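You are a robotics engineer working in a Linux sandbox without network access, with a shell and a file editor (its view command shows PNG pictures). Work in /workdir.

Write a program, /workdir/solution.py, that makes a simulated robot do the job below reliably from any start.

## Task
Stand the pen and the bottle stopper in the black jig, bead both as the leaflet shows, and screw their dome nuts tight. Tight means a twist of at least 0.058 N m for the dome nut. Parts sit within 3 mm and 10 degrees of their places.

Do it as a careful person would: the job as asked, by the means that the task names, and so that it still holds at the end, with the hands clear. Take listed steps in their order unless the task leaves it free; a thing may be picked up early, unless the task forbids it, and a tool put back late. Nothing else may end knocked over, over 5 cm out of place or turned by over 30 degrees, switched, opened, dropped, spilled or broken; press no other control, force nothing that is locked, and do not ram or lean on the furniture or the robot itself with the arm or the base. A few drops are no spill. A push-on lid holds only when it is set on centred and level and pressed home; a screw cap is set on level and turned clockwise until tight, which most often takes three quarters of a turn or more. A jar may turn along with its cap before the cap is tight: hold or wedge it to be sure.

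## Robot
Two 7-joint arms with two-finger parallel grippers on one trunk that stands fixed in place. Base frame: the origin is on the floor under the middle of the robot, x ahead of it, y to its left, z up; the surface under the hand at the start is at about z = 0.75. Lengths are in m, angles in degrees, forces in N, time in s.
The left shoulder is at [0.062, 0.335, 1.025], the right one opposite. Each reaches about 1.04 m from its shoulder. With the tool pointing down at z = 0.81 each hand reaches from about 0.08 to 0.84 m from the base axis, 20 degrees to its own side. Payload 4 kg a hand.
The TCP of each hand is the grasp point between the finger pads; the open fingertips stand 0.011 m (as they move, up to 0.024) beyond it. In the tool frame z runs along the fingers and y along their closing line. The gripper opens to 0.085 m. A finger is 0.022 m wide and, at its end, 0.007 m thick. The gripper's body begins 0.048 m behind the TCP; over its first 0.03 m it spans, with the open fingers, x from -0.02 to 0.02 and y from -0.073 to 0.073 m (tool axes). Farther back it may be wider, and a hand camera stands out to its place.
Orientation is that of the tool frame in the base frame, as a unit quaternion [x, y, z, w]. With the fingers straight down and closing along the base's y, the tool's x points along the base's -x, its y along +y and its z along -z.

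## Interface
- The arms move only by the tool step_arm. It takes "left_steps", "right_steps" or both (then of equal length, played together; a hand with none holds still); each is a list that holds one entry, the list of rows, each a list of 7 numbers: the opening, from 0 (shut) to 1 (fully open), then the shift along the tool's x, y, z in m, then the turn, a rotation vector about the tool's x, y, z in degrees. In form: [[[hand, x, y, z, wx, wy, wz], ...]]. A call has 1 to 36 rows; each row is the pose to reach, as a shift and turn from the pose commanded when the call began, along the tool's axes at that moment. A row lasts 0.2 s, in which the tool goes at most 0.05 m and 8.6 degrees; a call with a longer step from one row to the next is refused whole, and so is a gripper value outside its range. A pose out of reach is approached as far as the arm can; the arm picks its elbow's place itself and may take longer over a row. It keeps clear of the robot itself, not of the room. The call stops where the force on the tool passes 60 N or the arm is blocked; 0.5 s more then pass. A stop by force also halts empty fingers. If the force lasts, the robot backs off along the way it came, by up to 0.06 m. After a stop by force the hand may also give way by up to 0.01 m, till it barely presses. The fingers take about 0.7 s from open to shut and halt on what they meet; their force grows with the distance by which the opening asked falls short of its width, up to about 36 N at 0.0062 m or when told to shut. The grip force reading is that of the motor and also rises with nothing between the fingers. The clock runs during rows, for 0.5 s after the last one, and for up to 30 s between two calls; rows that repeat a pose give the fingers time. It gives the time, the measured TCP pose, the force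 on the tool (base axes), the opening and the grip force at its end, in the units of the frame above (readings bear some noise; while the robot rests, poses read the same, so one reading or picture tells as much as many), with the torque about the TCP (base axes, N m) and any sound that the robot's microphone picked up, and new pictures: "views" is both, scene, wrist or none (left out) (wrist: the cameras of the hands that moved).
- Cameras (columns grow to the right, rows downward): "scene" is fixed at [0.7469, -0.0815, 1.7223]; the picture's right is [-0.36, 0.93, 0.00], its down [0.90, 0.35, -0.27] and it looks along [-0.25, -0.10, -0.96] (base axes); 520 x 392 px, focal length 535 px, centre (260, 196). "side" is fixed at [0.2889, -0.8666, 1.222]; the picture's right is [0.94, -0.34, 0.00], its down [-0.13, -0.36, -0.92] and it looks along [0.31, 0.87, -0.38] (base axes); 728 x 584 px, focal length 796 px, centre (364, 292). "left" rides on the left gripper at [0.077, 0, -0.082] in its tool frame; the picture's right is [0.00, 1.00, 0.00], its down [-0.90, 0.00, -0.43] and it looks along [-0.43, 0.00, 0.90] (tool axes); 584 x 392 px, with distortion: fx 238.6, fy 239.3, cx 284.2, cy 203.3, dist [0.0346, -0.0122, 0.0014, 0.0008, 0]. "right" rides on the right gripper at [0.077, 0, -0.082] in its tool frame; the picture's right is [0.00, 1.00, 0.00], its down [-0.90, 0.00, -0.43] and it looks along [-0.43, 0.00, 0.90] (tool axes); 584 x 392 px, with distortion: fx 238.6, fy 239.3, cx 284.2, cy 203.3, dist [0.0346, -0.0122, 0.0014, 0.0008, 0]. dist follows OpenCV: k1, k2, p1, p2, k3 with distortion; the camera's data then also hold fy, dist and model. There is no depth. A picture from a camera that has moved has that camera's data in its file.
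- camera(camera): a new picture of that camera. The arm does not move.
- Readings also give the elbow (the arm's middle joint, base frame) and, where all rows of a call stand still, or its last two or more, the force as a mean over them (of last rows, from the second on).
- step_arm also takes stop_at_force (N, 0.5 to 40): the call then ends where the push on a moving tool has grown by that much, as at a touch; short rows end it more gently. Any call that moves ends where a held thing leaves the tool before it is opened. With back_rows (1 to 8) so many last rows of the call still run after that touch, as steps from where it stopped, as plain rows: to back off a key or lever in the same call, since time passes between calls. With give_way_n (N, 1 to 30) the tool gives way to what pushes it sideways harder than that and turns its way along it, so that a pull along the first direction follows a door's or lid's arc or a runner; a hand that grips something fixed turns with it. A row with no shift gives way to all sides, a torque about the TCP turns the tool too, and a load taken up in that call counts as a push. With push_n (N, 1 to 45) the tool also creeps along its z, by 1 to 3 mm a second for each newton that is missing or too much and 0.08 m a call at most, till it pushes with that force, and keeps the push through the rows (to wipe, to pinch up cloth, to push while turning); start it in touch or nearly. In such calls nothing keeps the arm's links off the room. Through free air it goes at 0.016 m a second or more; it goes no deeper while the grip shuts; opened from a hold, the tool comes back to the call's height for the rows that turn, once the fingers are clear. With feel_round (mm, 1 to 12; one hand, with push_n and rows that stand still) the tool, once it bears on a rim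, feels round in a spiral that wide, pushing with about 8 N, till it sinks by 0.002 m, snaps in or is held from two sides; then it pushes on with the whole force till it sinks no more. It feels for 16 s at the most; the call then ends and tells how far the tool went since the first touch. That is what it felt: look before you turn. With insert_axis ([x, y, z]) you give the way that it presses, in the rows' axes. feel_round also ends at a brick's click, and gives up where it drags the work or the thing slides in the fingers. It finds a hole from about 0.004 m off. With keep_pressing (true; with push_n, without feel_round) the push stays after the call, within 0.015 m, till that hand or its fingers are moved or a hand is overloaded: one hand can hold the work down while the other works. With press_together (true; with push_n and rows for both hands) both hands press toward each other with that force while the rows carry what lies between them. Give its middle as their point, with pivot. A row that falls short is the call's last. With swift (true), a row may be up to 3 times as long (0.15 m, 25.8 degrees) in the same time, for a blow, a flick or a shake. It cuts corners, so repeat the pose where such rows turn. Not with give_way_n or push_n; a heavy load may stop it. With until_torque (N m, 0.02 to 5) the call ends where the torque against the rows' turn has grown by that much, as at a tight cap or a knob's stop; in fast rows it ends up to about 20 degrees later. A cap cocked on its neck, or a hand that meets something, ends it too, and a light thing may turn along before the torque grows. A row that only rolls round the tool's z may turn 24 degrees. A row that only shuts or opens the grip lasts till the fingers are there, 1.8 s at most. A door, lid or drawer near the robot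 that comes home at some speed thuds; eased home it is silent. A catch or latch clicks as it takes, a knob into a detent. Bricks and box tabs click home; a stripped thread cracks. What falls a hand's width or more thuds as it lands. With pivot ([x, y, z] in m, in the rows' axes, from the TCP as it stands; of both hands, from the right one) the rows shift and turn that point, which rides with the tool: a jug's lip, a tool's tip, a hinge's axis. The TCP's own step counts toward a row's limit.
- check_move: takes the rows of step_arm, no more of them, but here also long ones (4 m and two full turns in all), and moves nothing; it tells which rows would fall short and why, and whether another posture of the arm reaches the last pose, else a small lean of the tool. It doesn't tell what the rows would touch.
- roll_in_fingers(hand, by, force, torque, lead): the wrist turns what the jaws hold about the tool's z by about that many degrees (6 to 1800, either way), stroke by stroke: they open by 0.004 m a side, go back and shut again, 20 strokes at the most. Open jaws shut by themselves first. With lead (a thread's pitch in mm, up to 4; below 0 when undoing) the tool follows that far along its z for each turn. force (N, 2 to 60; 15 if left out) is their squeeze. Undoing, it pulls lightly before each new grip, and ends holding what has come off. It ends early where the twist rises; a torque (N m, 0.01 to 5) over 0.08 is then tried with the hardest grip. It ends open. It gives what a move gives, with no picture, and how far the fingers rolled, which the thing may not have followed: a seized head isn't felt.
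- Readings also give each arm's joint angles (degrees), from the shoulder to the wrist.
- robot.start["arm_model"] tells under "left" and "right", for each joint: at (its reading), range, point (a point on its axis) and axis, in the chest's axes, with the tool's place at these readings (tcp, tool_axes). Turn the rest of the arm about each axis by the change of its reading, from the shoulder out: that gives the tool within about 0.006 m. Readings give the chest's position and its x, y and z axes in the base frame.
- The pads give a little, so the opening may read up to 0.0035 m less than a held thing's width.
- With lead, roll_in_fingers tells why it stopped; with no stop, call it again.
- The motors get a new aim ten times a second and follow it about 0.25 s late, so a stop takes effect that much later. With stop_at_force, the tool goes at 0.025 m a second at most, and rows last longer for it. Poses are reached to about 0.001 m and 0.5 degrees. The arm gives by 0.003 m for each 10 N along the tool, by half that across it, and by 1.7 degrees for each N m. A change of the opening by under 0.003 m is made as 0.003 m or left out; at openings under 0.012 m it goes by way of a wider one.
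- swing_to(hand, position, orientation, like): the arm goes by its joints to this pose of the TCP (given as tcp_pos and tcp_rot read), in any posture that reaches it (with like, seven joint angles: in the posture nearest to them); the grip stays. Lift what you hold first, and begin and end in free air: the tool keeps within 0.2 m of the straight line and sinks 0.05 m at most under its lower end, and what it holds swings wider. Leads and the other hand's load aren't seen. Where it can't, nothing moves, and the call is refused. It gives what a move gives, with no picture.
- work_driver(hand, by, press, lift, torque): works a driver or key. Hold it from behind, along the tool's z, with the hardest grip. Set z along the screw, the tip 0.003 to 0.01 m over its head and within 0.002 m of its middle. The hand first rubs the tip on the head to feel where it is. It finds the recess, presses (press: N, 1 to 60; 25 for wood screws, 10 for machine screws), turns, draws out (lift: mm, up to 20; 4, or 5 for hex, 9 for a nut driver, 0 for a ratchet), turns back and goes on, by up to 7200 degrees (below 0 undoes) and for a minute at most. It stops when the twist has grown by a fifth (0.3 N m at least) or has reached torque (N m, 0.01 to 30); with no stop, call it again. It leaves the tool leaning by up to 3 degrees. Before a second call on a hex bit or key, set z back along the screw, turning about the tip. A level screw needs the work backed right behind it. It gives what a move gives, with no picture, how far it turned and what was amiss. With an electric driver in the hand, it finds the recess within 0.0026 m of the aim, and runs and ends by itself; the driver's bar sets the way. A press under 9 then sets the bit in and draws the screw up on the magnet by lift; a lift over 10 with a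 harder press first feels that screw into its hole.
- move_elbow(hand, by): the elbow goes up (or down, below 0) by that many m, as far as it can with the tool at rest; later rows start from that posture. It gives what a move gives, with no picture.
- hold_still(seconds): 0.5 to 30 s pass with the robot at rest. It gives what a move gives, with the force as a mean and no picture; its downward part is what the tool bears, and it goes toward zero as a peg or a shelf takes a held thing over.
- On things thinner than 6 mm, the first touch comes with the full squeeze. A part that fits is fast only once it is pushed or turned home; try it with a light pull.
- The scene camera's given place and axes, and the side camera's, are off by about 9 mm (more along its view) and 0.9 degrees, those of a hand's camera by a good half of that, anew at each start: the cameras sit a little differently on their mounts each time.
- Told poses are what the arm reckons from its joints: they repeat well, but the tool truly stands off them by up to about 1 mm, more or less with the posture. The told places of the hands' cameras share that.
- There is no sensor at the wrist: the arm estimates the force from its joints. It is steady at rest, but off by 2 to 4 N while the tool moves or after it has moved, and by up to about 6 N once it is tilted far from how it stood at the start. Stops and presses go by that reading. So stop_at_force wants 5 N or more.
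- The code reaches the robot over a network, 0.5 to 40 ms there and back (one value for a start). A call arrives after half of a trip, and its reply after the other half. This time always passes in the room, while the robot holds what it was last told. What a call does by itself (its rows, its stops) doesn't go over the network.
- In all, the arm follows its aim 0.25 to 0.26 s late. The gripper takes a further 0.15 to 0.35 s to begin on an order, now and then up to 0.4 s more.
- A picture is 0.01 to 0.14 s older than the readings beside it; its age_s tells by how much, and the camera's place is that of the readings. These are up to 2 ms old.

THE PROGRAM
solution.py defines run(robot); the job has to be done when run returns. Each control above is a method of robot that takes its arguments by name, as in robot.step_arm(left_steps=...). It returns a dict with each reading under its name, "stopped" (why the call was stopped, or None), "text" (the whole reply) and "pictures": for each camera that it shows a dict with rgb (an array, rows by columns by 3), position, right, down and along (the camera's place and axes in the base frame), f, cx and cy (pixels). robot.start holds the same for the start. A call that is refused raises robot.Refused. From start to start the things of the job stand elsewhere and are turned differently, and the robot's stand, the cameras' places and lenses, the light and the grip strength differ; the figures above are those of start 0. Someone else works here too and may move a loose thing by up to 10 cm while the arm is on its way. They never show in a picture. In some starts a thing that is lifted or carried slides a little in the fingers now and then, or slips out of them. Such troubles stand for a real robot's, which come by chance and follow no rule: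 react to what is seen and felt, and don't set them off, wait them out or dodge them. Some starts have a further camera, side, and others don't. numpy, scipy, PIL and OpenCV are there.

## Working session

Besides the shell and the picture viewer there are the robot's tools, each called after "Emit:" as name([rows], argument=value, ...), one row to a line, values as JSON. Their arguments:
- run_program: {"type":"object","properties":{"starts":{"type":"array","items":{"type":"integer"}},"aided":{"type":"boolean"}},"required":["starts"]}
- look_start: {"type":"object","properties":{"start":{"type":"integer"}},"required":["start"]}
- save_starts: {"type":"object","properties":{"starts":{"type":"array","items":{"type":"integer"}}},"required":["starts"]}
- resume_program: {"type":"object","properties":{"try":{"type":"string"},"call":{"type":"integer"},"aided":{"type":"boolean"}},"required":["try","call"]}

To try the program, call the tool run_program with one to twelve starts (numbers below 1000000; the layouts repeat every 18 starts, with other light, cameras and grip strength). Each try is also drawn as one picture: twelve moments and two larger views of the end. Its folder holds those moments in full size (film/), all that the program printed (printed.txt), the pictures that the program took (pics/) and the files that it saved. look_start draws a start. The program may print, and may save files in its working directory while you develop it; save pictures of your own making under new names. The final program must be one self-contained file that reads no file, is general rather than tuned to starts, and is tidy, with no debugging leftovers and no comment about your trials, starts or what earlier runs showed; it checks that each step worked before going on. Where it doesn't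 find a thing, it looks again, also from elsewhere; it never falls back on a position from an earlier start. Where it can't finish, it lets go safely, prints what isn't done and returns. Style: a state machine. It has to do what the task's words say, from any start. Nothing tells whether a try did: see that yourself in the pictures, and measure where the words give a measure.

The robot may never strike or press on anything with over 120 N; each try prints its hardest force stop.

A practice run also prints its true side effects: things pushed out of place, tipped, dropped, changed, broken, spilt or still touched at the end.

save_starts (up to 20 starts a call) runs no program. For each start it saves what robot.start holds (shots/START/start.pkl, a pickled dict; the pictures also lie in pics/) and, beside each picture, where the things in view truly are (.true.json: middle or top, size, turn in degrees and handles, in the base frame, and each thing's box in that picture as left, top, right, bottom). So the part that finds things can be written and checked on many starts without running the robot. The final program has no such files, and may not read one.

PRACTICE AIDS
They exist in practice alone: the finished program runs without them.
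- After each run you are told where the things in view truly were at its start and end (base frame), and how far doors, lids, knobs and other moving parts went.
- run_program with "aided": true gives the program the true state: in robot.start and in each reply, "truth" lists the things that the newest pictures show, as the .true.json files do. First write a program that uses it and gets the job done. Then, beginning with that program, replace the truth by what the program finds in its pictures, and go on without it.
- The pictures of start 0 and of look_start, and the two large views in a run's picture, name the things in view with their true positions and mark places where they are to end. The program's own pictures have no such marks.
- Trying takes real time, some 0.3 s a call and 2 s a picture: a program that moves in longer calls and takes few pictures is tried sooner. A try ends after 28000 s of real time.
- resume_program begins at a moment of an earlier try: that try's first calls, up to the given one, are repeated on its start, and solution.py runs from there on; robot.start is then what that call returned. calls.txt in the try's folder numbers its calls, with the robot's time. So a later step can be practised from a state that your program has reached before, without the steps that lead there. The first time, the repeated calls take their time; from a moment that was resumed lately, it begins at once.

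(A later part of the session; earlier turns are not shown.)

Emit:
run_program(starts=[2,5,8,11,12,13], aided=true)

```text
start 2: the program ran to its end; ended at 1111 s after 404 calls; force stops 0; side effects: none; picture: runs/020_start2/film.png
truly, at the start (base frame, m): pen blank middle [0.676, -0.065, 0.794], turned 0.0 degrees; round pink bead middle [0.57, -0.205, 0.783], turned -90.0 degrees; gold spacer middle [0.666, 0.065, 0.78], turned -90.0 degrees; faceted white bead middle [0.595, 0.12, 0.783], turned -90.0 degrees; gold spacer middle [0.547, -0.26, 0.78], turned -90.0 degrees; round purple bead middle [0.643, 0.12, 0.783], turned -90.0 degrees; silver spacer middle [0.522, -0.205, 0.78], turned -90.0 degrees; bottle stopper middle [0.512, -0.078, 0.794], turned -177.0 degrees; silver spacer middle [0.57, 0.065, 0.78], turned -90.0 degrees; round teal bead middle [0.522, 0.065, 0.783], turned -90.0 degrees; gold spacer middle [0.595, -0.26, 0.78], turned -90.0 degrees; faceted blue bead middle [0.618, 0.065, 0.783], turned -90.0 degrees; gold spacer middle [0.643, -0.26, 0.78], turned -90.0 degrees; round yellow bead middle [0.618, -0.205, 0.783], turned -90.0 degrees; dome nut middle [0.547, 0.12, 0.784], turned -90.0 degrees; dome nut middle [0.666, -0.205, 0.784], turned -90.0 degrees
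truly, at the end (base frame, m): pen blank middle [0.594, -0.029, 0.866], turned 20.0 degrees; round pink bead middle [0.594, -0.029, 0.878], turned -86.0 degrees; gold spacer middle [0.594, -0.114, 0.897], turned -124.0 degrees; faceted white bead middle [0.594, -0.029, 0.901], turned -112.0 degrees; gold spacer middle [0.594, -0.029, 0.89], turned -78.0 degrees; round purple bead middle [0.594, -0.029, 0.923], turned -123.0 degrees; silver spacer middle [0.594, -0.114, 0.852], turned -102.0 degrees; bottle stopper middle [0.594, -0.114, 0.856], turned 1.0 degrees; silver spacer middle [0.594, -0.029, 0.935], turned -132.0 degrees; round teal bead middle [0.594, -0.114, 0.863], turned -125.0 degrees; gold spacer middle [0.594, -0.114, 0.875], turned -90.0 degrees; faceted blue bead middle [0.594, -0.114, 0.886], turned -119.0 degrees; gold spacer middle [0.594, -0.029, 0.912], turned -80.0 degrees; round yellow bead middle [0.594, -0.114, 0.908], turned -98.0 degrees; dome nut middle [0.594, -0.114, 0.924], turned -155.0 degrees; dome nut middle [0.594, -0.029, 0.947], turned -94.0 degrees
ead  post tip [1.4, 0.0] s2.6 err [-0.3, -0.8, -0.0] tilt 0 | held [-0.5, 0.2, -0.4] t8 s2.5 err [0.5, -0.9, -0.3] tilt 1 | feel f-0.2 | feel T4.8 (0s)
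279 515 choose == stopper yellow right [617.0, -205.0, 784.0]  (0s)
279 526 locate s3.2 err [-0.2, -0.5, 0.5] tilt 0  (1s)
284 534 pick w 0.0185 feel f-0.3 (0s)
289 548 thread  post tip [4.1, -1.8] s2.8 err [0.8, -1.8, -1.0] tilt 2 | held [0.1, 0.0, 0.1] t0 s3.5 err [-0.6, -0.4, -0.2] tilt 0 | feel f-0.4 | feel T6.1 (0s)
300 548 choose == pen nut right [666.0, -205.0, 784.0]  (0s)
300 550 locate s2.9 err [0.3, -0.6, 0.5] tilt 0  (1s)
302 559 pick w 0.0147 feel f0.1 (0s)
307 571 thread  post tip [2.0, 1.9] s2.6 err [-0.0, -0.3, -0.0] tilt 0 | held [-0.7, 0.1, -0.5] t4 s2.9 err [0.2, -0.0, 0.4] tilt 0 | feel T2.7 (0s)
316 571 choose   (0s)
   ! 334 664.4 fingers rolled: 870.0 | strokes: 6
   ! 335 735.5 fingers rolled: 920.0 | strokes: 6
   ! 336 776.3 fingers rolled: 341.0 | strokes: 4 | stopped: the twist at the wrist rose to the torque asked for
   ! 337 787.7 fingers rolled: 2.0 | strokes: 2 | stopped: the twist at the wrist rose to the torque asked for
   ! 338 798.8 fingers rolled: 2.0 | strokes: 2 | stopped: the twist at the wrist rose to the torque asked for
316 815 tighten  reg [-1.6, -2.0, -0.6] s1.2 | feel f0.8 | post tip [1.5, -1.1] s2.6 err [-0.3, -1.5, -0.0] tilt 0 (1s)
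choose: no nut is to be seen
346 815 choose   (0s)
346 815 recover   (0s)
346 824 survey nut:2.2(1) jig [-1.0, -0.9] 0.5 s1.7 (1s)
351 824 choose == stopper nut left [547.0, 120.0, 784.0]  (0s)
351 840 locate s2.3 err [0.2, -0.9, 0.5] tilt 0  (1s)
357 848 pick w 0.0147 feel f0.1 (0s)
362 862 thread  post tip [1.0, 0.5] s2.7 err [0.1, -0.3, -0.0] tilt 0 | held [-0.6, -0.1, -0.4] t16 s2.3 err [0.4, 0.1, 0.3] tilt 0 | feel T3.7 (0s)
372 862 choose   (0s)
   ! 388 951.3 fingers rolled: 900.0 | strokes: 6
   ! 389 1021.5 fingers rolled: 900.0 | strokes: 6
   ! 390 1061.3 fingers rolled: 307.0 | strokes: 4 | stopped: the twist at the wrist rose to the torque asked for
   ! 391 1072.4 fingers rolled: 2.0 | strokes: 2 | stopped: the twist at the wrist rose to the torque asked for
   ! 392 1083.7 fingers rolled: 1.0 | strokes: 2 | stopped: the twist at the wrist rose to the torque asked for
372 1100 tighten  reg [-0.8, -0.9, -0.9] s2.0 | feel f-0.8 | post tip [-0.4, -0.8] s2.6 err [-0.7, 0.2, -0.0] tilt 0 (2s)
400 1100 choose   (0s)
The pen is beaded and its nut is tight.
The stopper is beaded and its nut is tight.
400 1111 finish   (0s)

start 5: the program ran to its end; ended at 403 s after 177 calls; force stops 0; side effects: bd pen bead5 is still touched; picture: runs/020_start5/film.png
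truly, at the start (base frame, m): pen blank middle [0.726, -0.065, 0.794], turned 0.0 degrees; round pink bead middle [0.62, -0.205, 0.783], turned -90.0 degrees; gold spacer middle [0.716, 0.065, 0.78], turned -90.0 degrees; faceted white bead middle [0.645, 0.12, 0.783], turned -90.0 degrees; gold spacer middle [0.597, -0.26, 0.78], turned -90.0 degrees; round purple bead middle [0.693, 0.12, 0.783], turned -90.0 degrees; silver spacer middle [0.572, -0.205, 0.78], turned -90.0 degrees; bottle stopper middle [0.562, -0.078, 0.794], turned -177.0 degrees; silver spacer middle [0.62, 0.065, 0.78], turned -90.0 degrees; round teal bead middle [0.572, 0.065, 0.783], turned -90.0 degrees; gold spacer middle [0.645, -0.26, 0.78], turned -90.0 degrees; faceted blue bead middle [0.668, 0.065, 0.783], turned -90.0 degrees; gold spacer middle [0.693, -0.26, 0.78], turned -90.0 degrees; round yellow bead middle [0.668, -0.205, 0.783], turned -90.0 degrees; dome nut middle [0.597, 0.12, 0.784], turned -90.0 degrees; dome nut middle [0.716, -0.205, 0.784], turned -90.0 degrees
truly, at the end (base frame, m): pen blank middle [0.645, -0.028, 0.866], turned 28.0 degrees; round pink bead middle [0.646, -0.028, 0.878], turned -146.0 degrees; gold spacer middle [0.716, 0.065, 0.78], turned -90.0 degrees; faceted white bead middle [0.645, 0.12, 0.783], turned -90.0 degrees; gold spacer middle [0.597, -0.26, 0.78], turned -90.0 degrees; round purple bead middle [0.693, 0.12, 0.783], turned -90.0 degrees; silver spacer middle [0.609, -0.088, 0.938], turned -86.0 degrees; bottle stopper middle [0.568, -0.352, 0.765], turned -89.0 degrees; silver spacer middle [0.62, 0.065, 0.78], turned -90.0 degrees; round teal bead middle [0.572, 0.065, 0.783], turned -90.0 degrees; gold spacer middle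 [0.635, -0.227, 0.78], turned 160.0 degrees; faceted blue bead middle [0.668, 0.065, 0.783], turned -90.0 degrees; gold spacer middle [0.693, -0.26, 0.78], turned -90.0 degrees; round yellow bead middle [0.668, -0.205, 0.783], turned -90.0 degrees; dome nut middle [0.597, 0.12, 0.784], turned -90.0 degrees; dome nut middle [0.716, -0.205, 0.784], turned -90.0 degrees
0.0001]
   ! 92 239.7 the right tool went since the first touch: [-0.0024, -0.0017, 0.004]
seat: the stopper doesn't go into its socket
78 240 seat  reg [-0.6, -1.6, 1.5] s1.4 | post tip [0.2, 0.1] s1.8 err [-1.6, -2.4, -0.0] tilt 1 | proud 2.0 | feel T3.0 | reg [-0.8, -1.9, 1.7] s1.5 | post tip [1.0, 0.7] s1.7 err [-1.2, -2.2, -0.0] tilt 1 | proud 1.9 | feel T2.9 (0s)
92 240 recover   (0s)
92 267 survey gold:3.2(2) whit:3.8(1) purp:2.8(2) nut:1.8(2) silv:1.9(3) silv:2.2(1) pink:2.5(2) yell:3.0(2) gold:2.5(1) teal:2.4(3) nut:1.9(1) jig [2.2, 2.0] 1.0 s1.0 | jig [2.7, 2.5] 0.5 s1.4 (2s)
105 267 choose == pen pink right [619.0, -206.0, 784.0]  (0s)
   ! 106 272.5 heard: thud
105 272 locate   (1s)
107 272 choose == pen pink right [611.0, -201.0, 784.0]  (0s)
107 277 locate   (1s)
109 277 choose == pen pink right [571.0, -178.0, 784.0]  (0s)
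109 284 locate s2.9 err [0.1, -0.2, 0.5] tilt 0  (1s)
111 292 pick w 0.0185 feel f-0.2 (0s)
116 308 thread  post tip [-1.3, -3.5] s1.7 err [0.2, -0.8, -0.0] tilt 1 | held [0.0, 0.0, 0.0] t0 s2.4 err [-0.2, -0.9, -0.9] tilt 1 | feel f0.2 | feel T4.3 (0s)
126 308 choose == stopper silver right [572.0, -205.0, 780.0]  (0s)
126 312 locate s2.2 err [-0.2, -0.4, 0.0] tilt 0  (1s)
128 320 pick w 0.0137 feel f-0.0 (0s)
thread: the stopper is not to be seen in its socket
132 323 thread  post tip [9.2, -2.1] s0.8 err [84.2, 239.7, 90.9] tilt 83 (0s)
136 330 recover  feel f0.1 (0s)
139 344 survey gold:2.8(2) gold:3.1(3) gold:3.2(3) silv:2.6(1) whit:4.0(2) gold:3.0(3) teal:3.1(2) silv:2.7(3) yell:3.1(2) purp:2.8(2) nut:2.1(2) nut:1.9(3) blue:2.8(2) jig [-1.0, 0.3] -0.7 s1.2 | jig [-2.4, -1.6] -0.8 s1.4 (2s)
145 344 choose == stopper silver right [575.0, -203.0, 780.0]  (1s)
145 353 locate s2.1 err [-0.0, -0.7, 0.0] tilt 0  (1s)
148 361 pick w 0.0137 feel f0.4 (0s)
thread: the stopper is not to be seen in its socket
152 364 thread  post tip [8.2, -2.4] s0.7 err [79.3, 238.2, 90.9] tilt 83 (0s)
156 371 recover  feel f0.5 (0s)
159 382 survey gold:2.6(3) yell:2.8(2) gold:3.3(4) gold:2.7(2) silv:3.0(2) gold:3.4(4) whit:3.9(2) teal:3.2(2) silv:2.3(3) purp:2.8(2) blue:2.9(2) nut:2.2(2) nut:1.6(4) jig [0.4, 1.0] -0.1 s1.1 | jig [-0.4, -0.1] -0.4 s1.3 (2s)
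165 382 choose == stopper silver right [575.0, -204.0, 780.0]  (0s)
165 390 locate s2.3 err [-0.4, -0.2, 0.0] tilt 0  (1s)
168 399 pick w 0.0133 feel f-0.1 (0s)
thread: the stopper is not to be seen in its socket
173 403 thread  post tip [7.5, -2.2] s0.8 err [77.9, 237.5, 90.8] tilt 83 (0s)

start 8: the program ran to its end; ended at 950 s after 419 calls; force stops 0; side effects: none; picture: runs/020_start8/film.png
truly, at the start (base frame, m): pen blank middle [0.776, 0.035, 0.794], turned 0.0 degrees; round pink bead middle [0.67, -0.105, 0.783], turned -90.0 degrees; gold spacer middle [0.766, 0.165, 0.78], turned -90.0 degrees; faceted white bead middle [0.695, 0.22, 0.783], turned -90.0 degrees; gold spacer middle [0.647, -0.16, 0.78], turned -90.0 degrees; round purple bead middle [0.743, 0.22, 0.783], turned -90.0 degrees; silver spacer middle [0.622, -0.105, 0.78], turned -90.0 degrees; bottle stopper middle [0.612, 0.022, 0.794], turned -177.0 degrees; silver spacer middle [0.67, 0.165, 0.78], turned -90.0 degrees; round teal bead middle [0.622, 0.165, 0.783], turned -90.0 degrees; gold spacer middle [0.695, -0.16, 0.78], turned -90.0 degrees; faceted blue bead middle [0.718, 0.165, 0.783], turned -90.0 degrees; gold spacer middle [0.743, -0.16, 0.78], turned -90.0 degrees; round yellow bead middle [0.718, -0.105, 0.783], turned -90.0 degrees; dome nut middle [0.647, 0.22, 0.784], turned -90.0 degrees; dome nut middle [0.766, -0.105, 0.784], turned -90.0 degrees
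truly, at the end (base frame, m): pen blank middle [0.696, 0.072, 0.866], turned 43.0 degrees; round pink bead middle [0.695, 0.072, 0.878], turned -74.0 degrees; gold spacer middle [0.81, 0.013, 0.797], turned 141.0 degrees; faceted white bead middle [0.695, 0.072, 0.901], turned -91.0 degrees; gold spacer middle [0.695, 0.072, 0.89], turned -74.0 degrees; round purple bead middle [0.695, 0.072, 0.923], turned -87.0 degrees; silver spacer middle [0.783, -0.021, 0.79], turned 62.0 degrees; bottle stopper middle [0.785, -0.018, 0.792], turned 143.0 degrees; silver spacer middle [0.695, 0.072, 0.935], turned -81.0 degrees; round teal bead middle [0.79, -0.013, 0.792], turned 121.0 degrees; gold spacer middle [0.797, -0.004, 0.794], turned -29.0 degrees; faceted blue bead middle [0.804, 0.005, 0.795], turned -33.0 degrees; gold spacer middle [0.696, 0.072, 0.912], turned -76.0 degrees; round yellow bead middle [0.817, 0.022, 0.799], turned 157.0 degrees; dome nut middle [0.696, 0.071, 0.947], turned -118.0 degrees; dome nut middle [0.829, 0.038, 0.802], turned -26.0 degrees
 == stopper yellow right [718.0, -105.0, 784.0]  (0s)
287 533 locate s3.1 err [0.4, -0.1, 0.5] tilt 0  (1s)
292 542 pick w 0.0176 feel f-0.3 (0s)
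297 555 thread  post tip [3.5, -2.1] s2.5 err [1.6, -0.8, -1.0] tilt 2 | held [-0.3, -0.1, -0.2] t4 s3.1 err [-0.0, 0.3, -0.5] tilt 1 | feel f-0.8 | feel T6.6 (0s)
308 555 choose == pen nut left [647.0, 220.0, 784.0]  (0s)
308 563 locate s2.5 err [-0.2, 0.3, 0.5] tilt 0  (1s)
311 572 pick w 0.0149 feel f0.3 (0s)
316 585 thread  post tip [1.0, -3.4] s2.5 err [0.5, -0.9, -0.0] tilt 1 | held [0.0, 0.1, 0.0] t16 s3.3 err [-0.3, -0.2, 0.5] tilt 0 | feel T2.9 (0s)
326 585 choose   (0s)
   ! 341 675.6 fingers rolled: 880.0 | strokes: 6
   ! 342 747.2 fingers rolled: 900.0 | strokes: 6
   ! 343 788.4 fingers rolled: 333.0 | strokes: 4 | stopped: the twist at the wrist rose to the torque asked for
   ! 344 799.6 fingers rolled: 2.0 | strokes: 2 | stopped: the twist at the wrist rose to the torque asked for
   ! 345 811.4 fingers rolled: 2.0 | strokes: 2 | stopped: the twist at the wrist rose to the torque asked for
326 829 tighten  reg [-1.1, 1.3, -0.8] s1.7 | feel f-0.2 | post tip [-0.3, -0.2] s2.3 err [0.2, 0.0, -0.0] tilt 1 (1s)
353 829 choose == stopper nut right [767.0, -105.0, 784.0]  (0s)
353 842 locate s2.3 err [0.7, -0.1, 0.5] tilt 0  (1s)
358 850 pick w 0.0149 feel f0.3 (0s)
thread: the nut doesn't go on the rod
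363 885 thread  post tip [4.0, -1.5] s2.7 err [1.8, -0.5, -1.0] tilt 2 | held [-0.5, 0.1, -0.4] t8 s2.6 err [0.6, 0.3, -0.0] tilt 0 | feel T4.3 | feel T4.2 | feel T4.2 | feel T4.2 | feel T4.8 | feel T4.4 | feel T5.3 (0s)
   ! 393 887.6 stopped in row 9 (right hand): the held thing left the tool; the commanded pose is now the measured one
recover: the right arm was stopped: stopped in row 9 (right hand): the held thing left the tool; the commanded pose is now the measured one
392 888 recover   (0s)
393 888 recover   (0s)
393 901 survey nut:1.8(116) nut:2.1(115) nut:1.8(83) jig [-1.0, 0.4] -1.0 s1.3 | jig [0.3, 0.0] -0.0 s1.5 (3s)
399 901 choose == stopper nut right [758.0, -56.0, 784.0]  (0s)
399 913 locate   (1s)
402 918 locate s2.0 err [-101.5, -59.0, -17.5] tilt 82  (1s)
pick: the fingers don't hold the nut
404 925 pick w 0.0196 feel f0.6 (0s)
408 927 recover  feel f0.3 (0s)
410 940 survey nut:1.3(123) nut:2.4(113) nut:1.8(82) jig [-0.5, -0.1] 0.7 s1.1 | jig [0.9, 1.1] 0.6 s1.2 (3s)
416 940 choose == stopper nut right [787.0, -30.0, 784.0]  (0s)
locate: the nut isn't where it was
416 950 locate   (1s)

start 11: the program ran to its end; ended at 927 s after 395 calls; force stops 1, the hardest at 96 N; side effects: bd stopper is still touched; picture: runs/020_start11/film.png
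truly, at the start (base frame, m): pen blank middle [0.776, -0.065, 0.794], turned 0.0 degrees; round pink bead middle [0.67, -0.205, 0.783], turned -90.0 degrees; gold spacer middle [0.766, 0.065, 0.78], turned -90.0 degrees; faceted white bead middle [0.695, 0.12, 0.783], turned -90.0 degrees; gold spacer middle [0.647, -0.26, 0.78], turned -90.0 degrees; round purple bead middle [0.743, 0.12, 0.783], turned -90.0 degrees; silver spacer middle [0.622, -0.205, 0.78], turned -90.0 degrees; bottle stopper middle [0.612, -0.078, 0.794], turned -177.0 degrees; silver spacer middle [0.67, 0.065, 0.78], turned -90.0 degrees; round teal bead middle [0.622, 0.065, 0.783], turned -90.0 degrees; gold spacer middle [0.695, -0.26, 0.78], turned -90.0 degrees; faceted blue bead middle [0.718, 0.065, 0.783], turned -90.0 degrees; gold spacer middle [0.743, -0.26, 0.78], turned -90.0 degrees; round yellow bead middle [0.718, -0.205, 0.783], turned -90.0 degrees; dome nut middle [0.647, 0.12, 0.784], turned -90.0 degrees; dome nut middle [0.766, -0.205, 0.784], turned -90.0 degrees
truly, at the end (base frame, m): pen blank middle [0.695, -0.029, 0.866], turned 36.0 degrees; round pink bead middle [0.695, -0.029, 0.878], turned -84.0 degrees; gold spacer middle [0.8, 0.145, 0.783], turned 87.0 degrees; faceted white bead middle [0.695, -0.029, 0.901], turned -107.0 degrees; gold spacer middle [0.695, -0.029, 0.89], turned -79.0 degrees; round purple bead middle [0.695, -0.028, 0.923], turned -111.0 degrees; silver spacer middle [0.755, 0.147, 0.787], turned -72.0 degrees; bottle stopper middle [0.759, 0.147, 0.787], turned -90.0 degrees; silver spacer middle [0.695, -0.029, 0.935], turned -109.0 degrees; round teal bead middle [0.767, 0.147, 0.786], turned 83.0 degrees; gold spacer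 middle [0.778, 0.146, 0.785], turned -78.0 degrees; faceted blue bead middle [0.789, 0.146, 0.785], turned 85.0 degrees; gold spacer middle [0.695, -0.028, 0.912], turned -80.0 degrees; round yellow bead middle [0.815, 0.145, 0.781], turned -148.0 degrees; dome nut middle [0.831, 0.144, 0.781], turned 90.0 degrees; dome nut middle [0.695, -0.029, 0.947], turned -94.0 degrees
]  (0s)
342 831 locate   (0s)
347 840 survey nut:2.3(1) jig [0.2, 0.1] 0.5 s2.2 (2s)
352 840 choose == stopper nut left [648.0, 120.0, 784.0]  (0s)
352 848 locate s3.2 err [0.1, 0.2, 0.5] tilt 0  (1s)
355 856 pick w 0.0147 feel f-0.7 (0s)
   ! 368 866.9 left hand out of reach, approached as far as the arm can: row 6 (row 6: joint 4 at its end (1 is at the shoulder); short by 0.003 m and 7.0 degrees)
thread: the left arm falls short of its aim
360 867 thread  post tip [-0.3, -0.5] s3.0 err [0.7, -0.5, -0.0] tilt 0 | held [-1.3, 0.2, -1.0] t12 s2.7 err [-0.3, 1.6, -1.3] tilt 3 | feel T2.8 (0s)
   ! 371 874.9 heard: thud | stops so far: 1, the hardest at 96 N | stopped in row 8 (left hand): the force on the tool passed its limit at 96 N (the readings are from after the stop); 
recover: the left arm was stopped: stopped in row 8 (left hand): the force on the tool passed its limit at 96 N (the readings are from after the stop); the commanded pose is now the measured one
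368 875 recover   (0s)
371 875 recover   (0s)
   ! 372 877.4 stops so far: 1, the hardest at 96 N
   ! 374 878.4 stops so far: 1, the hardest at 96 N
   ! 375 882.1 stops so far: 1, the hardest at 96 N
   ! 376 885.9 stops so far: 1, the hardest at 96 N
   ! 377 889.1 stops so far: 1, the hardest at 96 N
371 889 survey nut:1.7(114) nut:2.5(84) jig [0.0, -0.2] 0.1 s1.6 (2s)
378 889 choose == stopper nut left [748.0, 152.0, 784.0]  (0s)
   ! 379 894.0 stops so far: 1, the hardest at 96 N
   ! 380 898.3 stops so far: 1, the hardest at 96 N
378 898 locate   (0s)
381 898 choose == stopper nut left [707.0, 158.0, 784.0]  (0s)
   ! 382 901.6 stops so far: 1, the hardest at 96 N
locate: the nut isn't where it was
381 902 locate   (0s)
383 902 recover   (0s)
   ! 384 904.8 stops so far: 1, the hardest at 96 N
   ! 386 907.8 stops so far: 1, the hardest at 96 N
   ! 387 910.3 stops so far: 1, the hardest at 96 N
383 910 survey nut:2.3(113) nut:1.8(84) jig [0.0, 0.2] 0.0 s1.4 | jig [-0.2, -0.2] -0.5 s1.7 (3s)
388 910 choose == stopper nut left [747.0, 148.0, 784.0]  (0s)
   ! 389 915.8 stops so far: 1, the hardest at 96 N
   ! 390 919.6 stops so far: 1, the hardest at 96 N
388 920 locate s2.2 err [-88.3, 7.7, 4.5] tilt 95  (1s)
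   ! 392 921.5 stops so far: 1, the hardest at 96 N
   ! 393 922.4 stops so far: 1, the hardest at 96 N
   ! 394 925.5 stops so far: 1, the hardest at 96 N
   ! 395 927.0 stops so far: 1, the hardest at 96 N
pick: the fingers don't hold the nut
391 927 pick w 0.0255 feel f-0.7 (0s)

start 12: the program ran to its end; ended at 1089 s after 400 calls; force stops 0; side effects: none; picture: runs/020_start12/film.png
truly, at the start (base frame, m): pen blank middle [0.676, 0.085, 0.794], turned 0.0 degrees; round pink bead middle [0.57, -0.055, 0.783], turned -90.0 degrees; gold spacer middle [0.666, 0.215, 0.78], turned -90.0 degrees; faceted white bead middle [0.595, 0.27, 0.783], turned -90.0 degrees; gold spacer middle [0.547, -0.11, 0.78], turned -90.0 degrees; round purple bead middle [0.643, 0.27, 0.783], turned -90.0 degrees; silver spacer middle [0.522, -0.055, 0.78], turned -90.0 degrees; bottle stopper middle [0.512, 0.072, 0.794], turned -177.0 degrees; silver spacer middle [0.57, 0.215, 0.78], turned -90.0 degrees; round teal bead middle [0.522, 0.215, 0.783], turned -90.0 degrees; gold spacer middle [0.595, -0.11, 0.78], turned -90.0 degrees; faceted blue bead middle [0.618, 0.215, 0.783], turned -90.0 degrees; gold spacer middle [0.643, -0.11, 0.78], turned -90.0 degrees; round yellow bead middle [0.618, -0.055, 0.783], turned -90.0 degrees; dome nut middle [0.547, 0.27, 0.784], turned -90.0 degrees; dome nut middle [0.666, -0.055, 0.784], turned -90.0 degrees
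truly, at the end (base frame, m): pen blank middle [0.596, 0.122, 0.866], turned -3.0 degrees; round pink bead middle [0.597, 0.123, 0.878], turned -84.0 degrees; gold spacer middle [0.596, 0.038, 0.897], turned -131.0 degrees; faceted white bead middle [0.597, 0.123, 0.901], turned -120.0 degrees; gold spacer middle [0.597, 0.123, 0.89], turned -90.0 degrees; round purple bead middle [0.598, 0.123, 0.923], turned -117.0 degrees; silver spacer middle [0.596, 0.037, 0.852], turned -95.0 degrees; bottle stopper middle [0.596, 0.038, 0.856], turned -51.0 degrees; silver spacer middle [0.598, 0.123, 0.935], turned -116.0 degrees; round teal bead middle [0.596, 0.037, 0.863], turned -88.0 degrees; gold spacer middle [0.596, 0.038, 0.875], turned -92.0 degrees; faceted blue bead middle [0.596, 0.038, 0.886], turned -100.0 degrees; gold spacer middle [0.598, 0.123, 0.912], turned -84.0 degrees; round yellow bead middle [0.596, 0.038, 0.908], turned -96.0 degrees; dome nut middle [0.598, 0.123, 0.947], turned -118.0 degrees; dome nut middle [0.596, 0.038, 0.924], turned -113.0 degrees
se == pen silver left [570.0, 214.0, 780.0]  (0s)
273 507 locate s2.4 err [0.2, -0.8, 0.0] tilt 0  (1s)
275 516 pick w 0.0136 feel f-0.6 (0s)
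280 528 thread  post tip [1.6, 0.5] s2.4 err [0.6, -0.1, -0.0] tilt 0 | held [0.0, 0.1, 0.0] t12 s3.2 err [0.5, 0.0, 0.9] tilt 0 | feel f-0.1 | feel T5.3 (0s)
290 528 choose == stopper yellow right [618.0, -55.0, 784.0]  (0s)
290 535 locate s3.3 err [0.0, 0.0, 0.5] tilt 0  (1s)
293 544 pick w 0.018 feel f0.6 (0s)
298 556 thread  post tip [2.5, -0.9] s2.7 err [-0.1, 0.2, -0.0] tilt 1 | held [0.6, -0.0, 0.5] t0 s3.1 err [-0.5, 0.3, 0.9] tilt 0 | feel f0.5 | feel T6.5 (0s)
308 556 choose == pen nut left [547.0, 270.0, 784.0]  (0s)
308 568 locate s2.3 err [0.2, -0.1, 0.5] tilt 0  (1s)
313 576 pick w 0.0149 feel f0.4 (0s)
318 590 thread  post tip [2.8, 0.7] s2.2 err [0.3, 0.1, -0.0] tilt 1 | held [0.4, 0.0, 0.3] t8 s2.7 err [0.7, -0.5, 0.1] tilt 0 | feel T2.5 (0s)
328 590 choose   (0s)
   ! 344 678.2 fingers rolled: 910.0 | strokes: 6
   ! 345 748.1 fingers rolled: 890.0 | strokes: 6
   ! 346 786.4 fingers rolled: 322.0 | strokes: 4 | stopped: the twist at the wrist rose to the torque asked for
   ! 347 797.4 fingers rolled: 2.0 | strokes: 2 | stopped: the twist at the wrist rose to the torque asked for
   ! 348 808.8 fingers rolled: 2.0 | strokes: 2 | stopped: the twist at the wrist rose to the torque asked for
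328 825 tighten  reg [-0.4, -0.6, -0.8] s1.9 | feel f-1.0 | post tip [3.0, 0.6] s2.3 err [0.2, 0.1, -0.0] tilt 1 (2s)
356 825 choose == stopper nut right [666.0, -55.0, 784.0]  (0s)
356 830 locate s2.8 err [0.5, 0.3, 0.5] tilt 0  (1s)
358 839 pick w 0.0149 feel f-0.0 (0s)
363 850 thread  post tip [2.8, -0.9] s3.0 err [-0.1, 0.1, -0.0] tilt 1 | held [0.2, 0.0, 0.2] t8 s2.6 err [-0.2, 0.2, 0.2] tilt 0 | feel T3.7 (0s)
372 850 choose   (0s)
   ! 384 930.6 fingers rolled: 900.0 | strokes: 6
   ! 385 1000.7 fingers rolled: 900.0 | strokes: 6
   ! 386 1039.8 fingers rolled: 333.0 | strokes: 4 | stopped: the twist at the wrist rose to the torque asked for
   ! 387 1051.1 fingers rolled: 1.0 | strokes: 2 | stopped: the twist at the wrist rose to the torque asked for
   ! 388 1062.5 fingers rolled: 2.0 | strokes: 2 | stopped: the twist at the wrist rose to the torque asked for
372 1079 tighten  reg [-0.5, -0.3, -0.8] s2.1 | feel f-0.6 | post tip [1.0, 0.9] s2.3 err [-1.4, 0.7, -0.0] tilt 0 (1s)
396 1079 choose   (0s)
The pen is beaded and its nut is tight.
The stopper is beaded and its nut is tight.
396 1089 finish   (0s)

start 13: the program ran to its end; ended at 1204 s after 434 calls; force stops 0; side effects: none; picture: runs/020_start13/film.png
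truly, at the start (base frame, m): pen blank middle [0.726, -0.015, 0.794], turned 0.0 degrees; round pink bead middle [0.62, -0.155, 0.783], turned -90.0 degrees; gold spacer middle [0.716, 0.115, 0.78], turned -90.0 degrees; faceted white bead middle [0.645, 0.17, 0.783], turned -90.0 degrees; gold spacer middle [0.597, -0.21, 0.78], turned -90.0 degrees; round purple bead middle [0.693, 0.17, 0.783], turned -90.0 degrees; silver spacer middle [0.572, -0.155, 0.78], turned -90.0 degrees; bottle stopper middle [0.562, -0.028, 0.794], turned -177.0 degrees; silver spacer middle [0.62, 0.115, 0.78], turned -90.0 degrees; round teal bead middle [0.572, 0.115, 0.783], turned -90.0 degrees; gold spacer middle [0.645, -0.21, 0.78], turned -90.0 degrees; faceted blue bead middle [0.668, 0.115, 0.783], turned -90.0 degrees; gold spacer middle [0.693, -0.21, 0.78], turned -90.0 degrees; round yellow bead middle [0.668, -0.155, 0.783], turned -90.0 degrees; dome nut middle [0.597, 0.17, 0.784], turned -90.0 degrees; dome nut middle [0.716, -0.155, 0.784], turned -90.0 degrees
truly, at the end (base frame, m): pen blank middle [0.646, 0.021, 0.866], turned 26.0 degrees; round pink bead middle [0.645, 0.021, 0.878], turned -116.0 degrees; gold spacer middle [0.645, -0.064, 0.897], turned -122.0 degrees; faceted white bead middle [0.646, 0.021, 0.901], turned -131.0 degrees; gold spacer middle [0.645, 0.021, 0.89], turned -125.0 degrees; round purple bead middle [0.646, 0.02, 0.923], turned -132.0 degrees; silver spacer middle [0.645, -0.064, 0.852], turned -82.0 degrees; bottle stopper middle [0.645, -0.064, 0.856], turned 20.0 degrees; silver spacer middle [0.646, 0.021, 0.935], turned -132.0 degrees; round teal bead middle [0.645, -0.064, 0.863], turned -127.0 degrees; gold spacer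 middle [0.645, -0.064, 0.875], turned -95.0 degrees; faceted blue bead middle [0.645, -0.064, 0.886], turned -120.0 degrees; gold spacer middle [0.646, 0.021, 0.912], turned -114.0 degrees; round yellow bead middle [0.645, -0.064, 0.908], turned -103.0 degrees; dome nut middle [0.646, 0.021, 0.947], turned -150.0 degrees; dome nut middle [0.645, -0.064, 0.924], turned -105.0 degrees
| strokes: 6
   ! 394 1075.4 fingers rolled: 154.0 | strokes: 3 | stopped: the twist at the wrist rose to the torque asked for
   ! 395 1086.6 fingers rolled: 2.0 | strokes: 2 | stopped: the twist at the wrist rose to the torque asked for
   ! 396 1097.7 fingers rolled: 2.0 | strokes: 2 | stopped: the twist at the wrist rose to the torque asked for
   ! 398 1101.7 right hand out of reach, approached as far as the arm can: row 10 (row 10: joint 5, 7 at its end (1 is at the shoulder); short by 0.001 m and 6.0 degrees)
tighten: the right arm falls short of its aim
377 1104 tighten  reg [-1.5, -2.3, -0.8] s1.9 | feel f0.0 | post tip [1.2, 0.1] s2.6 err [-0.2, -0.7, -0.0] tilt 0 (1s)
400 1104 recover   (0s)
   ! 403 1111.6 stops so far: 1 | stopped (right hand): the arm was blocked (hand on something outside); the commanded pose is now the measured one
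survey: the right arm was stopped: stopped (right hand): the arm was blocked (hand on something outside); the commanded pose is now the measured one
400 1112 survey   (0s)
403 1112 recover   (0s)
   ! 404 1112.9 stops so far: 1
   ! 405 1116.3 stops so far: 1
   ! 406 1119.8 stops so far: 1
   ! 407 1123.4 stops so far: 1
   ! 409 1126.4 stops so far: 1
   ! 410 1129.8 stops so far: 1
403 1130 survey  jig [1.2, 0.3] 0.3 s1.7 (2s)
411 1130 choose   (0s)
   ! 412 1134.5 stops so far: 1
   ! 413 1137.8 stops so far: 1
   ! 414 1142.2 stops so far: 1
   ! 416 1143.3 stops so far: 1
   ! 417 1146.0 stops so far: 1
   ! 418 1147.7 stops so far: 1
   ! 419 1150.9 stops so far: 1
   ! 421 1152.3 stops so far: 1
   ! 423 1154.2 stops so far: 1
   ! 424 1155.1 stops so far: 1
   ! 425 1156.4 stops so far: 1
   ! 426 1168.1 stops so far: 1 | fingers rolled: 2.0 | strokes: 2 | stopped: the twist at the wrist rose to the torque asked for
   ! 427 1179.5 stops so far: 1 | fingers rolled: 1.0 | strokes: 2 | stopped: the twist at the wrist rose to the torque asked for
   ! 428 1190.9 stops so far: 1 | fingers rolled: 1.0 | strokes: 2 | stopped: the twist at the wrist rose to the torque asked for
   ! 429 1192.2 stops so far: 1
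   ! 430 1194.0 stops so far: 1
   ! 431 1197.7 stops so far: 1
   ! 432 1199.0 stops so far: 1
   ! 433 1200.1 stops so far: 1
411 1200 tighten  reg [-0.6, -0.9, -0.7] s1.9 | feel f0.0 | post tip [0.3, -1.0] s2.1 err [1.4, 0.6, -0.0] tilt 0 (1s)
433 1200 choose   (0s)
   ! 434 1204.3 stops so far: 1
The pen is beaded and its nut is tight.
The stopper is beaded and its nut is tight.
433 1204 finish   (0s)
```

```bash
cd /workdir; for s in 2 5 8 11 12 13; do echo "=== $s"; grep -v "stops so far: 1[^|]*$" runs/020_start$s/printed.txt | grep -v " choose " | awk '{print}' | grep -E "orient|survey|stand|seat|!|: |recover" | grep -v "fingers rolled" | cut -c1-420 | head -22; done
```

```text
=== 2
0 52 orient  tray [592.0, -70.0] 0.2 s1.5 | cal [1.1, -30.6, -115.7] [0.13, 0.11, 0.55] n14 | cal [-1.2, -34.5, -112.8] [0.17, 0.4, -0.51] n10 (12s)
23 66 survey pen~:3.3(1) stop~:2.2(2) silv:3.5(1) silv:3.0(1) gold:3.2(1) gold:3.2(1) gold:2.8(1) gold:3.0(1) teal:3.0(1) whit:3.7(0) pink:2.6(1) purp:2.7(1) yell:2.9(2) blue:2.8(1) nut:1.8(1) nut:1.9(2) jig [594.3, -70.7] 0.4 s2.3 (4s)
39 114 stand  reg [-0.2, -0.0, -0.1] s1.7 | long [-0.4, -0.1, 0.1] t0.1 s1.7 err [-0.4, 0.2, 0.8] tilt 0 | reg [-0.1, 0.3, -0.0] s2.4 | feel f0.8 (1s)
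49 122 seat  reg [-0.5, -0.0, -0.2] s1.9 | post tip [-1.0, -0.4] s1.7 err [-0.5, 0.2, -0.0] tilt 1 | proud -4.6 (0s)
   ! 73 177.7 the right tool went since the first touch: [-0.0021, 0.0008, -0.0008]
   ! 74 194.4 the right tool went since the first touch: [-0.0001, 0.0002, 0.0]
63 196 stand  reg [-1.0, -1.0, 0.5] s1.7 | long [-0.5, -0.3, -0.6] t0.1 s2.1 err [-0.5, 0.0, 1.9] tilt 0 | reg [-0.2, 0.5, 0.4] s3.1 | feel T3.4 (1s)
75 206 seat  reg [-1.0, -1.4, 0.8] s1.1 | post tip [-0.2, -0.2] s1.9 err [-0.6, -1.8, -0.0] tilt 0 | proud 1.3 (0s)
choose: no nut is to be seen
346 815 recover   (0s)
346 824 survey nut:2.2(1) jig [-1.0, -0.9] 0.5 s1.7 (1s)
=== 5
0 53 orient  tray [651.0, -63.0] 0.4 s3.3 | cal [4.6, -28.5, -107.2] [-0.11, 0.01, 0.22] n12 | cal [0.0, -32.2, -110.2] [-0.23, 0.7, 0.81] n10 (10s)
23 66 survey pen~:2.8(3) stop~:2.1(1) gold:3.1(3) silv:2.8(2) gold:3.3(3) silv:3.3(1) gold:3.2(3) gold:3.2(2) teal:3.3(1) purp:3.0(1) yell:2.9(2) pink:2.6(2) blue:2.9(2) whit:3.5(2) nut:2.3(1) nut:1.8(3) jig [643.3, -71.5] -0.1 s2.0 (4s)
38 115 stand  reg [-0.2, -0.8, 0.7] s2.8 | long [-0.6, -0.5, -0.1] t0.2 s2.2 err [-0.6, -0.2, -0.2] tilt 0 | reg [0.9, -1.4, -0.7] s1.6 | reg [-0.2, -0.9, 0.8] s2.6 | long [0.1, 0.1, -0.5] t0.0 s2.2 err [-0.1, -1.5, -1.2] tilt 1 | reg [0.8, -1.1, -0.4] s1.4 | feel f0.6 (1s)
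53 124 seat  reg [-0.3, -1.0, 0.9] s2.1 | post tip [0.8, 0.6] s2.5 err [-1.2, -1.2, -0.0] tilt 0 | proud 0.1 (0s)
   ! 76 174.6 the right tool went since the first touch: [-0.0013, 0.0, -0.0019] | stopped in row 3 (right hand): it sank and bears again, or is held from two sides; the commanded pose
   ! 77 191.7 the right tool went since the first touch: [0.0003, 0.0001, -0.0002]
66 194 stand  reg [-0.6, -1.7, 1.6] s2.0 | long [-0.5, -0.3, 1.0] t0.4 s2.2 err [-0.8, -1.1, 1.7] tilt 1 | reg [0.1, -0.3, -0.3] s2.1 | feel T5.6 (1s)
   ! 84 215.3 the right tool went since the first touch: [0.0004, 0.0002, -0.0001]
   ! 92 239.7 the right tool went since the first touch: [-0.0024, -0.0017, 0.004]
seat: the stopper doesn't go into its socket
78 240 seat  reg [-0.6, -1.6, 1.5] s1.4 | post tip [0.2, 0.1] s1.8 err [-1.6, -2.4, -0.0] tilt 1 | proud 2.0 | feel T3.0 | reg [-0.8, -1.9, 1.7] s1.5 | post tip [1.0, 0.7] s1.7 err [-1.2, -2.2, -0.0] tilt 1 | proud 1.9 | feel T2.9 (0s)
92 240 recover   (0s)
92 267 survey gold:3.2(2) whit:3.8(1) purp:2.8(2) nut:1.8(2) silv:1.9(3) silv:2.2(1) pink:2.5(2) yell:3.0(2) gold:2.5(1) teal:2.4(3) nut:1.9(1) jig [2.2, 2.0] 1.0 s1.0 | jig [2.7, 2.5] 0.5 s1.4 (2s)
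   ! 106 272.5 heard: thud
thread: the stopper is not to be seen in its socket
136 330 recover  feel f0.1 (0s)
139 344 survey gold:2.8(2) gold:3.1(3) gold:3.2(3) silv:2.6(1) whit:4.0(2) gold:3.0(3) teal:3.1(2) silv:2.7(3) yell:3.1(2) purp:2.8(2) nut:2.1(2) nut:1.9(3) blue:2.8(2) jig [-1.0, 0.3] -0.7 s1.2 | jig [-2.4, -1.6] -0.8 s1.4 (2s)
thread: the stopper is not to be seen in its socket
156 371 recover  feel f0.5 (0s)
159 382 survey gold:2.6(3) yell:2.8(2) gold:3.3(4) gold:2.7(2) silv:3.0(2) gold:3.4(4) whit:3.9(2) teal:3.2(2) silv:2.3(3) purp:2.8(2) blue:2.9(2) nut:2.2(2) nut:1.6(4) jig [0.4, 1.0] -0.1 s1.1 | jig [-0.4, -0.1] -0.4 s1.3 (2s)
thread: the stopper is not to be seen in its socket
=== 8
0 54 orient  tray [705.0, 40.0] 0.1 s2.2 | cal [-1.6, -29.3, -96.4] [-0.4, 0.39, 0.25] n12 | cal [0.3, -37.4, -119.9] [-0.22, -0.26, 0.33] n11 (11s)
23 68 survey pen~:2.7(1) stop~:2.2(2) silv:3.8(1) gold:3.4(1) gold:3.3(1) gold:3.4(1) silv:2.9(0) whit:3.9(1) gold:3.2(1) teal:3.1(1) yell:2.5(1) blue:3.0(1) purp:2.9(1) pink:2.4(1) nut:2.1(1) nut:1.6(1) jig [696.0, 30.3] -0.3 s2.3 (4s)
40 121 stand  reg [1.6, 0.2, 1.3] s3.0 | long [0.8, 0.7, -1.3] t0.3 s2.3 err [0.7, 0.6, 0.6] tilt 0 | reg [0.0, 0.3, 1.3] s2.1 | feel f0.1 (1s)
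54 129 seat  reg [1.5, 0.1, 1.3] s2.1 | post tip [-0.1, -0.1] s2.6 err [1.2, 1.2, -0.0] tilt 1 | proud 0.6 (0s)
   ! 81 187.6 the right tool went since the first touch: [0.0003, 0.0002, -0.0001]
70 189 stand  reg [1.5, 0.1, 1.1] s2.0 | long [0.1, 0.1, -0.9] t0.0 s2.1 err [1.1, 0.2, 0.9] tilt 0 | reg [0.5, -0.1, 1.1] s2.9 | feel T2.3 (1s)
82 199 seat  reg [1.5, 0.2, 1.0] s1.4 | post tip [0.1, 0.1] s1.7 err [0.8, 0.3, -0.0] tilt 0 | proud 0.9 (0s)
thread: the nut doesn't go on the rod
   ! 393 887.6 stopped in row 9 (right hand): the held thing left the tool; the commanded pose is now the measured one
recover: the right arm was stopped: stopped in row 9 (right hand): the held thing left the tool; the commanded pose is now the measured one
392 888 recover   (0s)
393 888 recover   (0s)
393 901 survey nut:1.8(116) nut:2.1(115) nut:1.8(83) jig [-1.0, 0.4] -1.0 s1.3 | jig [0.3, 0.0] -0.0 s1.5 (3s)
pick: the fingers don't hold the nut
408 927 recover  feel f0.3 (0s)
410 940 survey nut:1.3(123) nut:2.4(113) nut:1.8(82) jig [-0.5, -0.1] 0.7 s1.1 | jig [0.9, 1.1] 0.6 s1.2 (3s)
locate: the nut isn't where it was
=== 11
0 54 orient  tray [705.0, -70.0] -0.1 s2.7 | cal [-4.9, -30.1, -104.5] [-0.98, 0.5, 0.05] n12 | cal [-6.0, -33.4, -103.4] [-0.51, 0.02, -0.04] n11 (11s)
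23 68 survey pen~:3.0(2) stop~:2.1(1) silv:3.4(0) gold:3.6(1) gold:3.3(1) gold:3.2(1) whit:4.2(0) gold:3.6(0) silv:2.9(1) teal:3.3(1) purp:3.1(1) blue:3.2(0) yell:2.5(1) nut:2.5(1) pink:2.5(1) nut:1.9(1) jig [695.4, -70.0] -0.3 s2.7 (5s)
40 117 stand  reg [0.6, 0.1, 0.4] s3.3 | long [0.7, 0.5, 0.4] t0.1 s2.5 err [1.1, 1.1, -0.3] tilt 1 | reg [-0.1, 0.5, 1.3] s2.1 | feel f0.4 (1s)
50 125 seat  reg [0.5, -0.1, 0.4] s2.6 | post tip [0.4, 0.3] s2.5 err [0.7, 0.0, -0.0] tilt 0 | proud -0.2 (0s)
   ! 75 181.2 the right tool went since the first touch: [-0.0002, 0.0005, -0.0011]
   ! 76 197.9 the right tool went since the first touch: [0.0, 0.0003, 0.0]
64 200 stand  reg [0.3, -0.6, 0.9] s2.3 | long [0.7, 0.4, 0.6] t0.2 s2.3 err [0.5, 1.2, 1.5] tilt 0 | reg [1.3, -1.5, 1.2] s2.4 | feel T4.0 (1s)
77 210 seat  reg [-0.2, -1.0, 1.1] s1.7 | post tip [1.0, 0.5] s2.8 err [0.7, -0.8, -0.0] tilt 0 | proud 1.4 (0s)
347 840 survey nut:2.3(1) jig [0.2, 0.1] 0.5 s2.2 (2s)
   ! 368 866.9 left hand out of reach, approached as far as the arm can: row 6 (row 6: joint 4 at its end (1 is at the shoulder); short by 0.003 m and 7.0 degrees)
thread: the left arm falls short of its aim
   ! 371 874.9 heard: thud | stops so far: 1, the hardest at 96 N | stopped in row 8 (left hand): the force on the tool passed its limit at 96 N (the readings are from after the stop); 
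recover: the left arm was stopped: stopped in row 8 (left hand): the force on the tool passed its limit at 96 N (the readings are from after the stop); the commanded pose is now the measured one
368 875 recover   (0s)
371 875 recover   (0s)
371 889 survey nut:1.7(114) nut:2.5(84) jig [0.0, -0.2] 0.1 s1.6 (2s)
locate: the nut isn't where it was
383 902 recover   (0s)
383 910 survey nut:2.3(113) nut:1.8(84) jig [0.0, 0.2] 0.0 s1.4 | jig [-0.2, -0.2] -0.5 s1.7 (3s)
pick: the fingers don't hold the nut
=== 12
0 54 orient  tray [596.0, 76.0] 0.2 s1.4 | cal [3.0, -33.6, -120.2] [-0.1, 0.38, 0.45] n13 | cal [2.8, -29.6, -103.6] [0.04, 0.74, -0.03] n11 (12s)
23 68 survey pen~:2.9(1) stop~:2.4(2) silv:2.8(1) gold:2.9(2) gold:2.4(2) silv:3.1(0) gold:2.3(2) gold:2.8(1) teal:2.7(1) whit:3.4(0) pink:2.3(1) yell:2.6(2) purp:2.5(1) nut:1.8(1) blue:2.6(0) nut:2.1(1) jig [594.7, 79.6] -0.1 s2.1 (4s)
36 122 stand  reg [-1.1, 0.4, 0.8] s2.2 | long [-1.1, -0.2, -0.7] t0.4 s1.3 err [-1.2, -0.3, 0.2] tilt 0 | reg [0.1, -0.6, 0.1] s2.3 | feel f-0.0 (1s)
52 133 seat  reg [-1.2, 0.4, 0.8] s1.9 | post tip [-0.4, -0.1] s1.5 err [-0.4, -0.4, -0.0] tilt 0 | proud 1.2 (0s)
   ! 81 198.3 the left tool went since the first touch: [-0.0002, -0.0005, -0.0035]
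70 200 stand  reg [0.0, 0.4, 0.5] s2.3 | long [0.1, -0.0, -0.0] t0.6 s2.0 err [0.1, 0.6, 0.9] tilt 1 | reg [-0.5, -1.4, -0.0] s1.7 | feel T5.2 (1s)
82 209 seat  reg [-0.3, 0.2, 0.2] s2.0 | post tip [-0.2, 0.1] s2.3 err [-1.5, -0.3, -0.0] tilt 0 | proud -0.4 (0s)
=== 13
0 54 orient  tray [642.0, -23.0] -0.0 s3.1 | cal [-1.1, -30.6, -106.5] [0.47, -0.02, -0.05] n12 | cal [-1.2, -40.1, -108.2] [-0.15, 0.61, -0.47] n10 (11s)
23 67 survey pen~:3.0(2) stop~:2.1(3) silv:2.7(1) gold:2.5(1) gold:2.6(1) gold:2.4(1) teal:3.0(1) gold:2.9(1) silv:2.5(1) whit:3.5(1) yell:2.5(1) nut:2.1(2) pink:2.4(1) purp:2.5(1) blue:2.8(1) nut:2.2(2) jig [644.7, -21.7] -0.3 s2.2 (4s)
38 119 stand  reg [-1.5, -1.9, 0.5] s2.2 | long [-0.0, -0.0, 0.2] t0.6 s1.8 err [0.2, -1.1, 0.2] tilt 1 | reg [0.1, -0.1, 0.0] s2.3 | feel f0.0 (1s)
53 127 seat  reg [-1.6, -2.2, 0.8] s1.6 | post tip [0.2, 0.2] s2.2 err [0.0, -1.6, -0.0] tilt 0 | proud 0.3 (0s)
   ! 82 187.4 the right tool went since the first touch: [-0.0002, -0.0003, -0.0018]
   ! 83 204.1 the right tool went since the first touch: [0.0006, 0.0, 0.0]
70 206 stand  reg [-1.6, -1.5, 0.5] s1.6 | long [-0.1, -0.1, 0.8] t0.2 s2.0 err [-0.2, -1.8, 1.0] tilt 0 | reg [-0.2, 0.4, 0.3] s2.6 | feel T4.3 (1s)
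   ! 90 227.9 the right tool went since the first touch: [0.0002, 0.0002, 0.0]
84 239 seat  reg [-2.1, -2.3, 1.0] s1.0 | post tip [-0.3, -0.2] s1.5 err [-1.8, -1.9, -0.0] tilt 0 | proud 2.3 | feel T3.2 | reg [-2.3, -2.4, 1.0] s1.0 | post tip [0.4, 0.3] s1.4 err [-1.3, -1.5, -0.0] tilt 0 | proud 1.7 (0s)
   ! 398 1101.7 right hand out of reach, approached as far as the arm can: row 10 (row 10: joint 5, 7 at its end (1 is at the shoulder); short by 0.001 m and 6.0 degrees)
tighten: the right arm falls short of its aim
400 1104 recover   (0s)
   ! 403 1111.6 stops so far: 1 | stopped (right hand): the arm was blocked (hand on something outside); the commanded pose is now the measured one
survey: the right arm was stopped: stopped (right hand): the arm was blocked (hand on something outside); the commanded pose is now the measured one
400 1112 survey   (0s)
403 1112 recover   (0s)
403 1130 survey  jig [1.2, 0.3] 0.3 s1.7 (2s)
```

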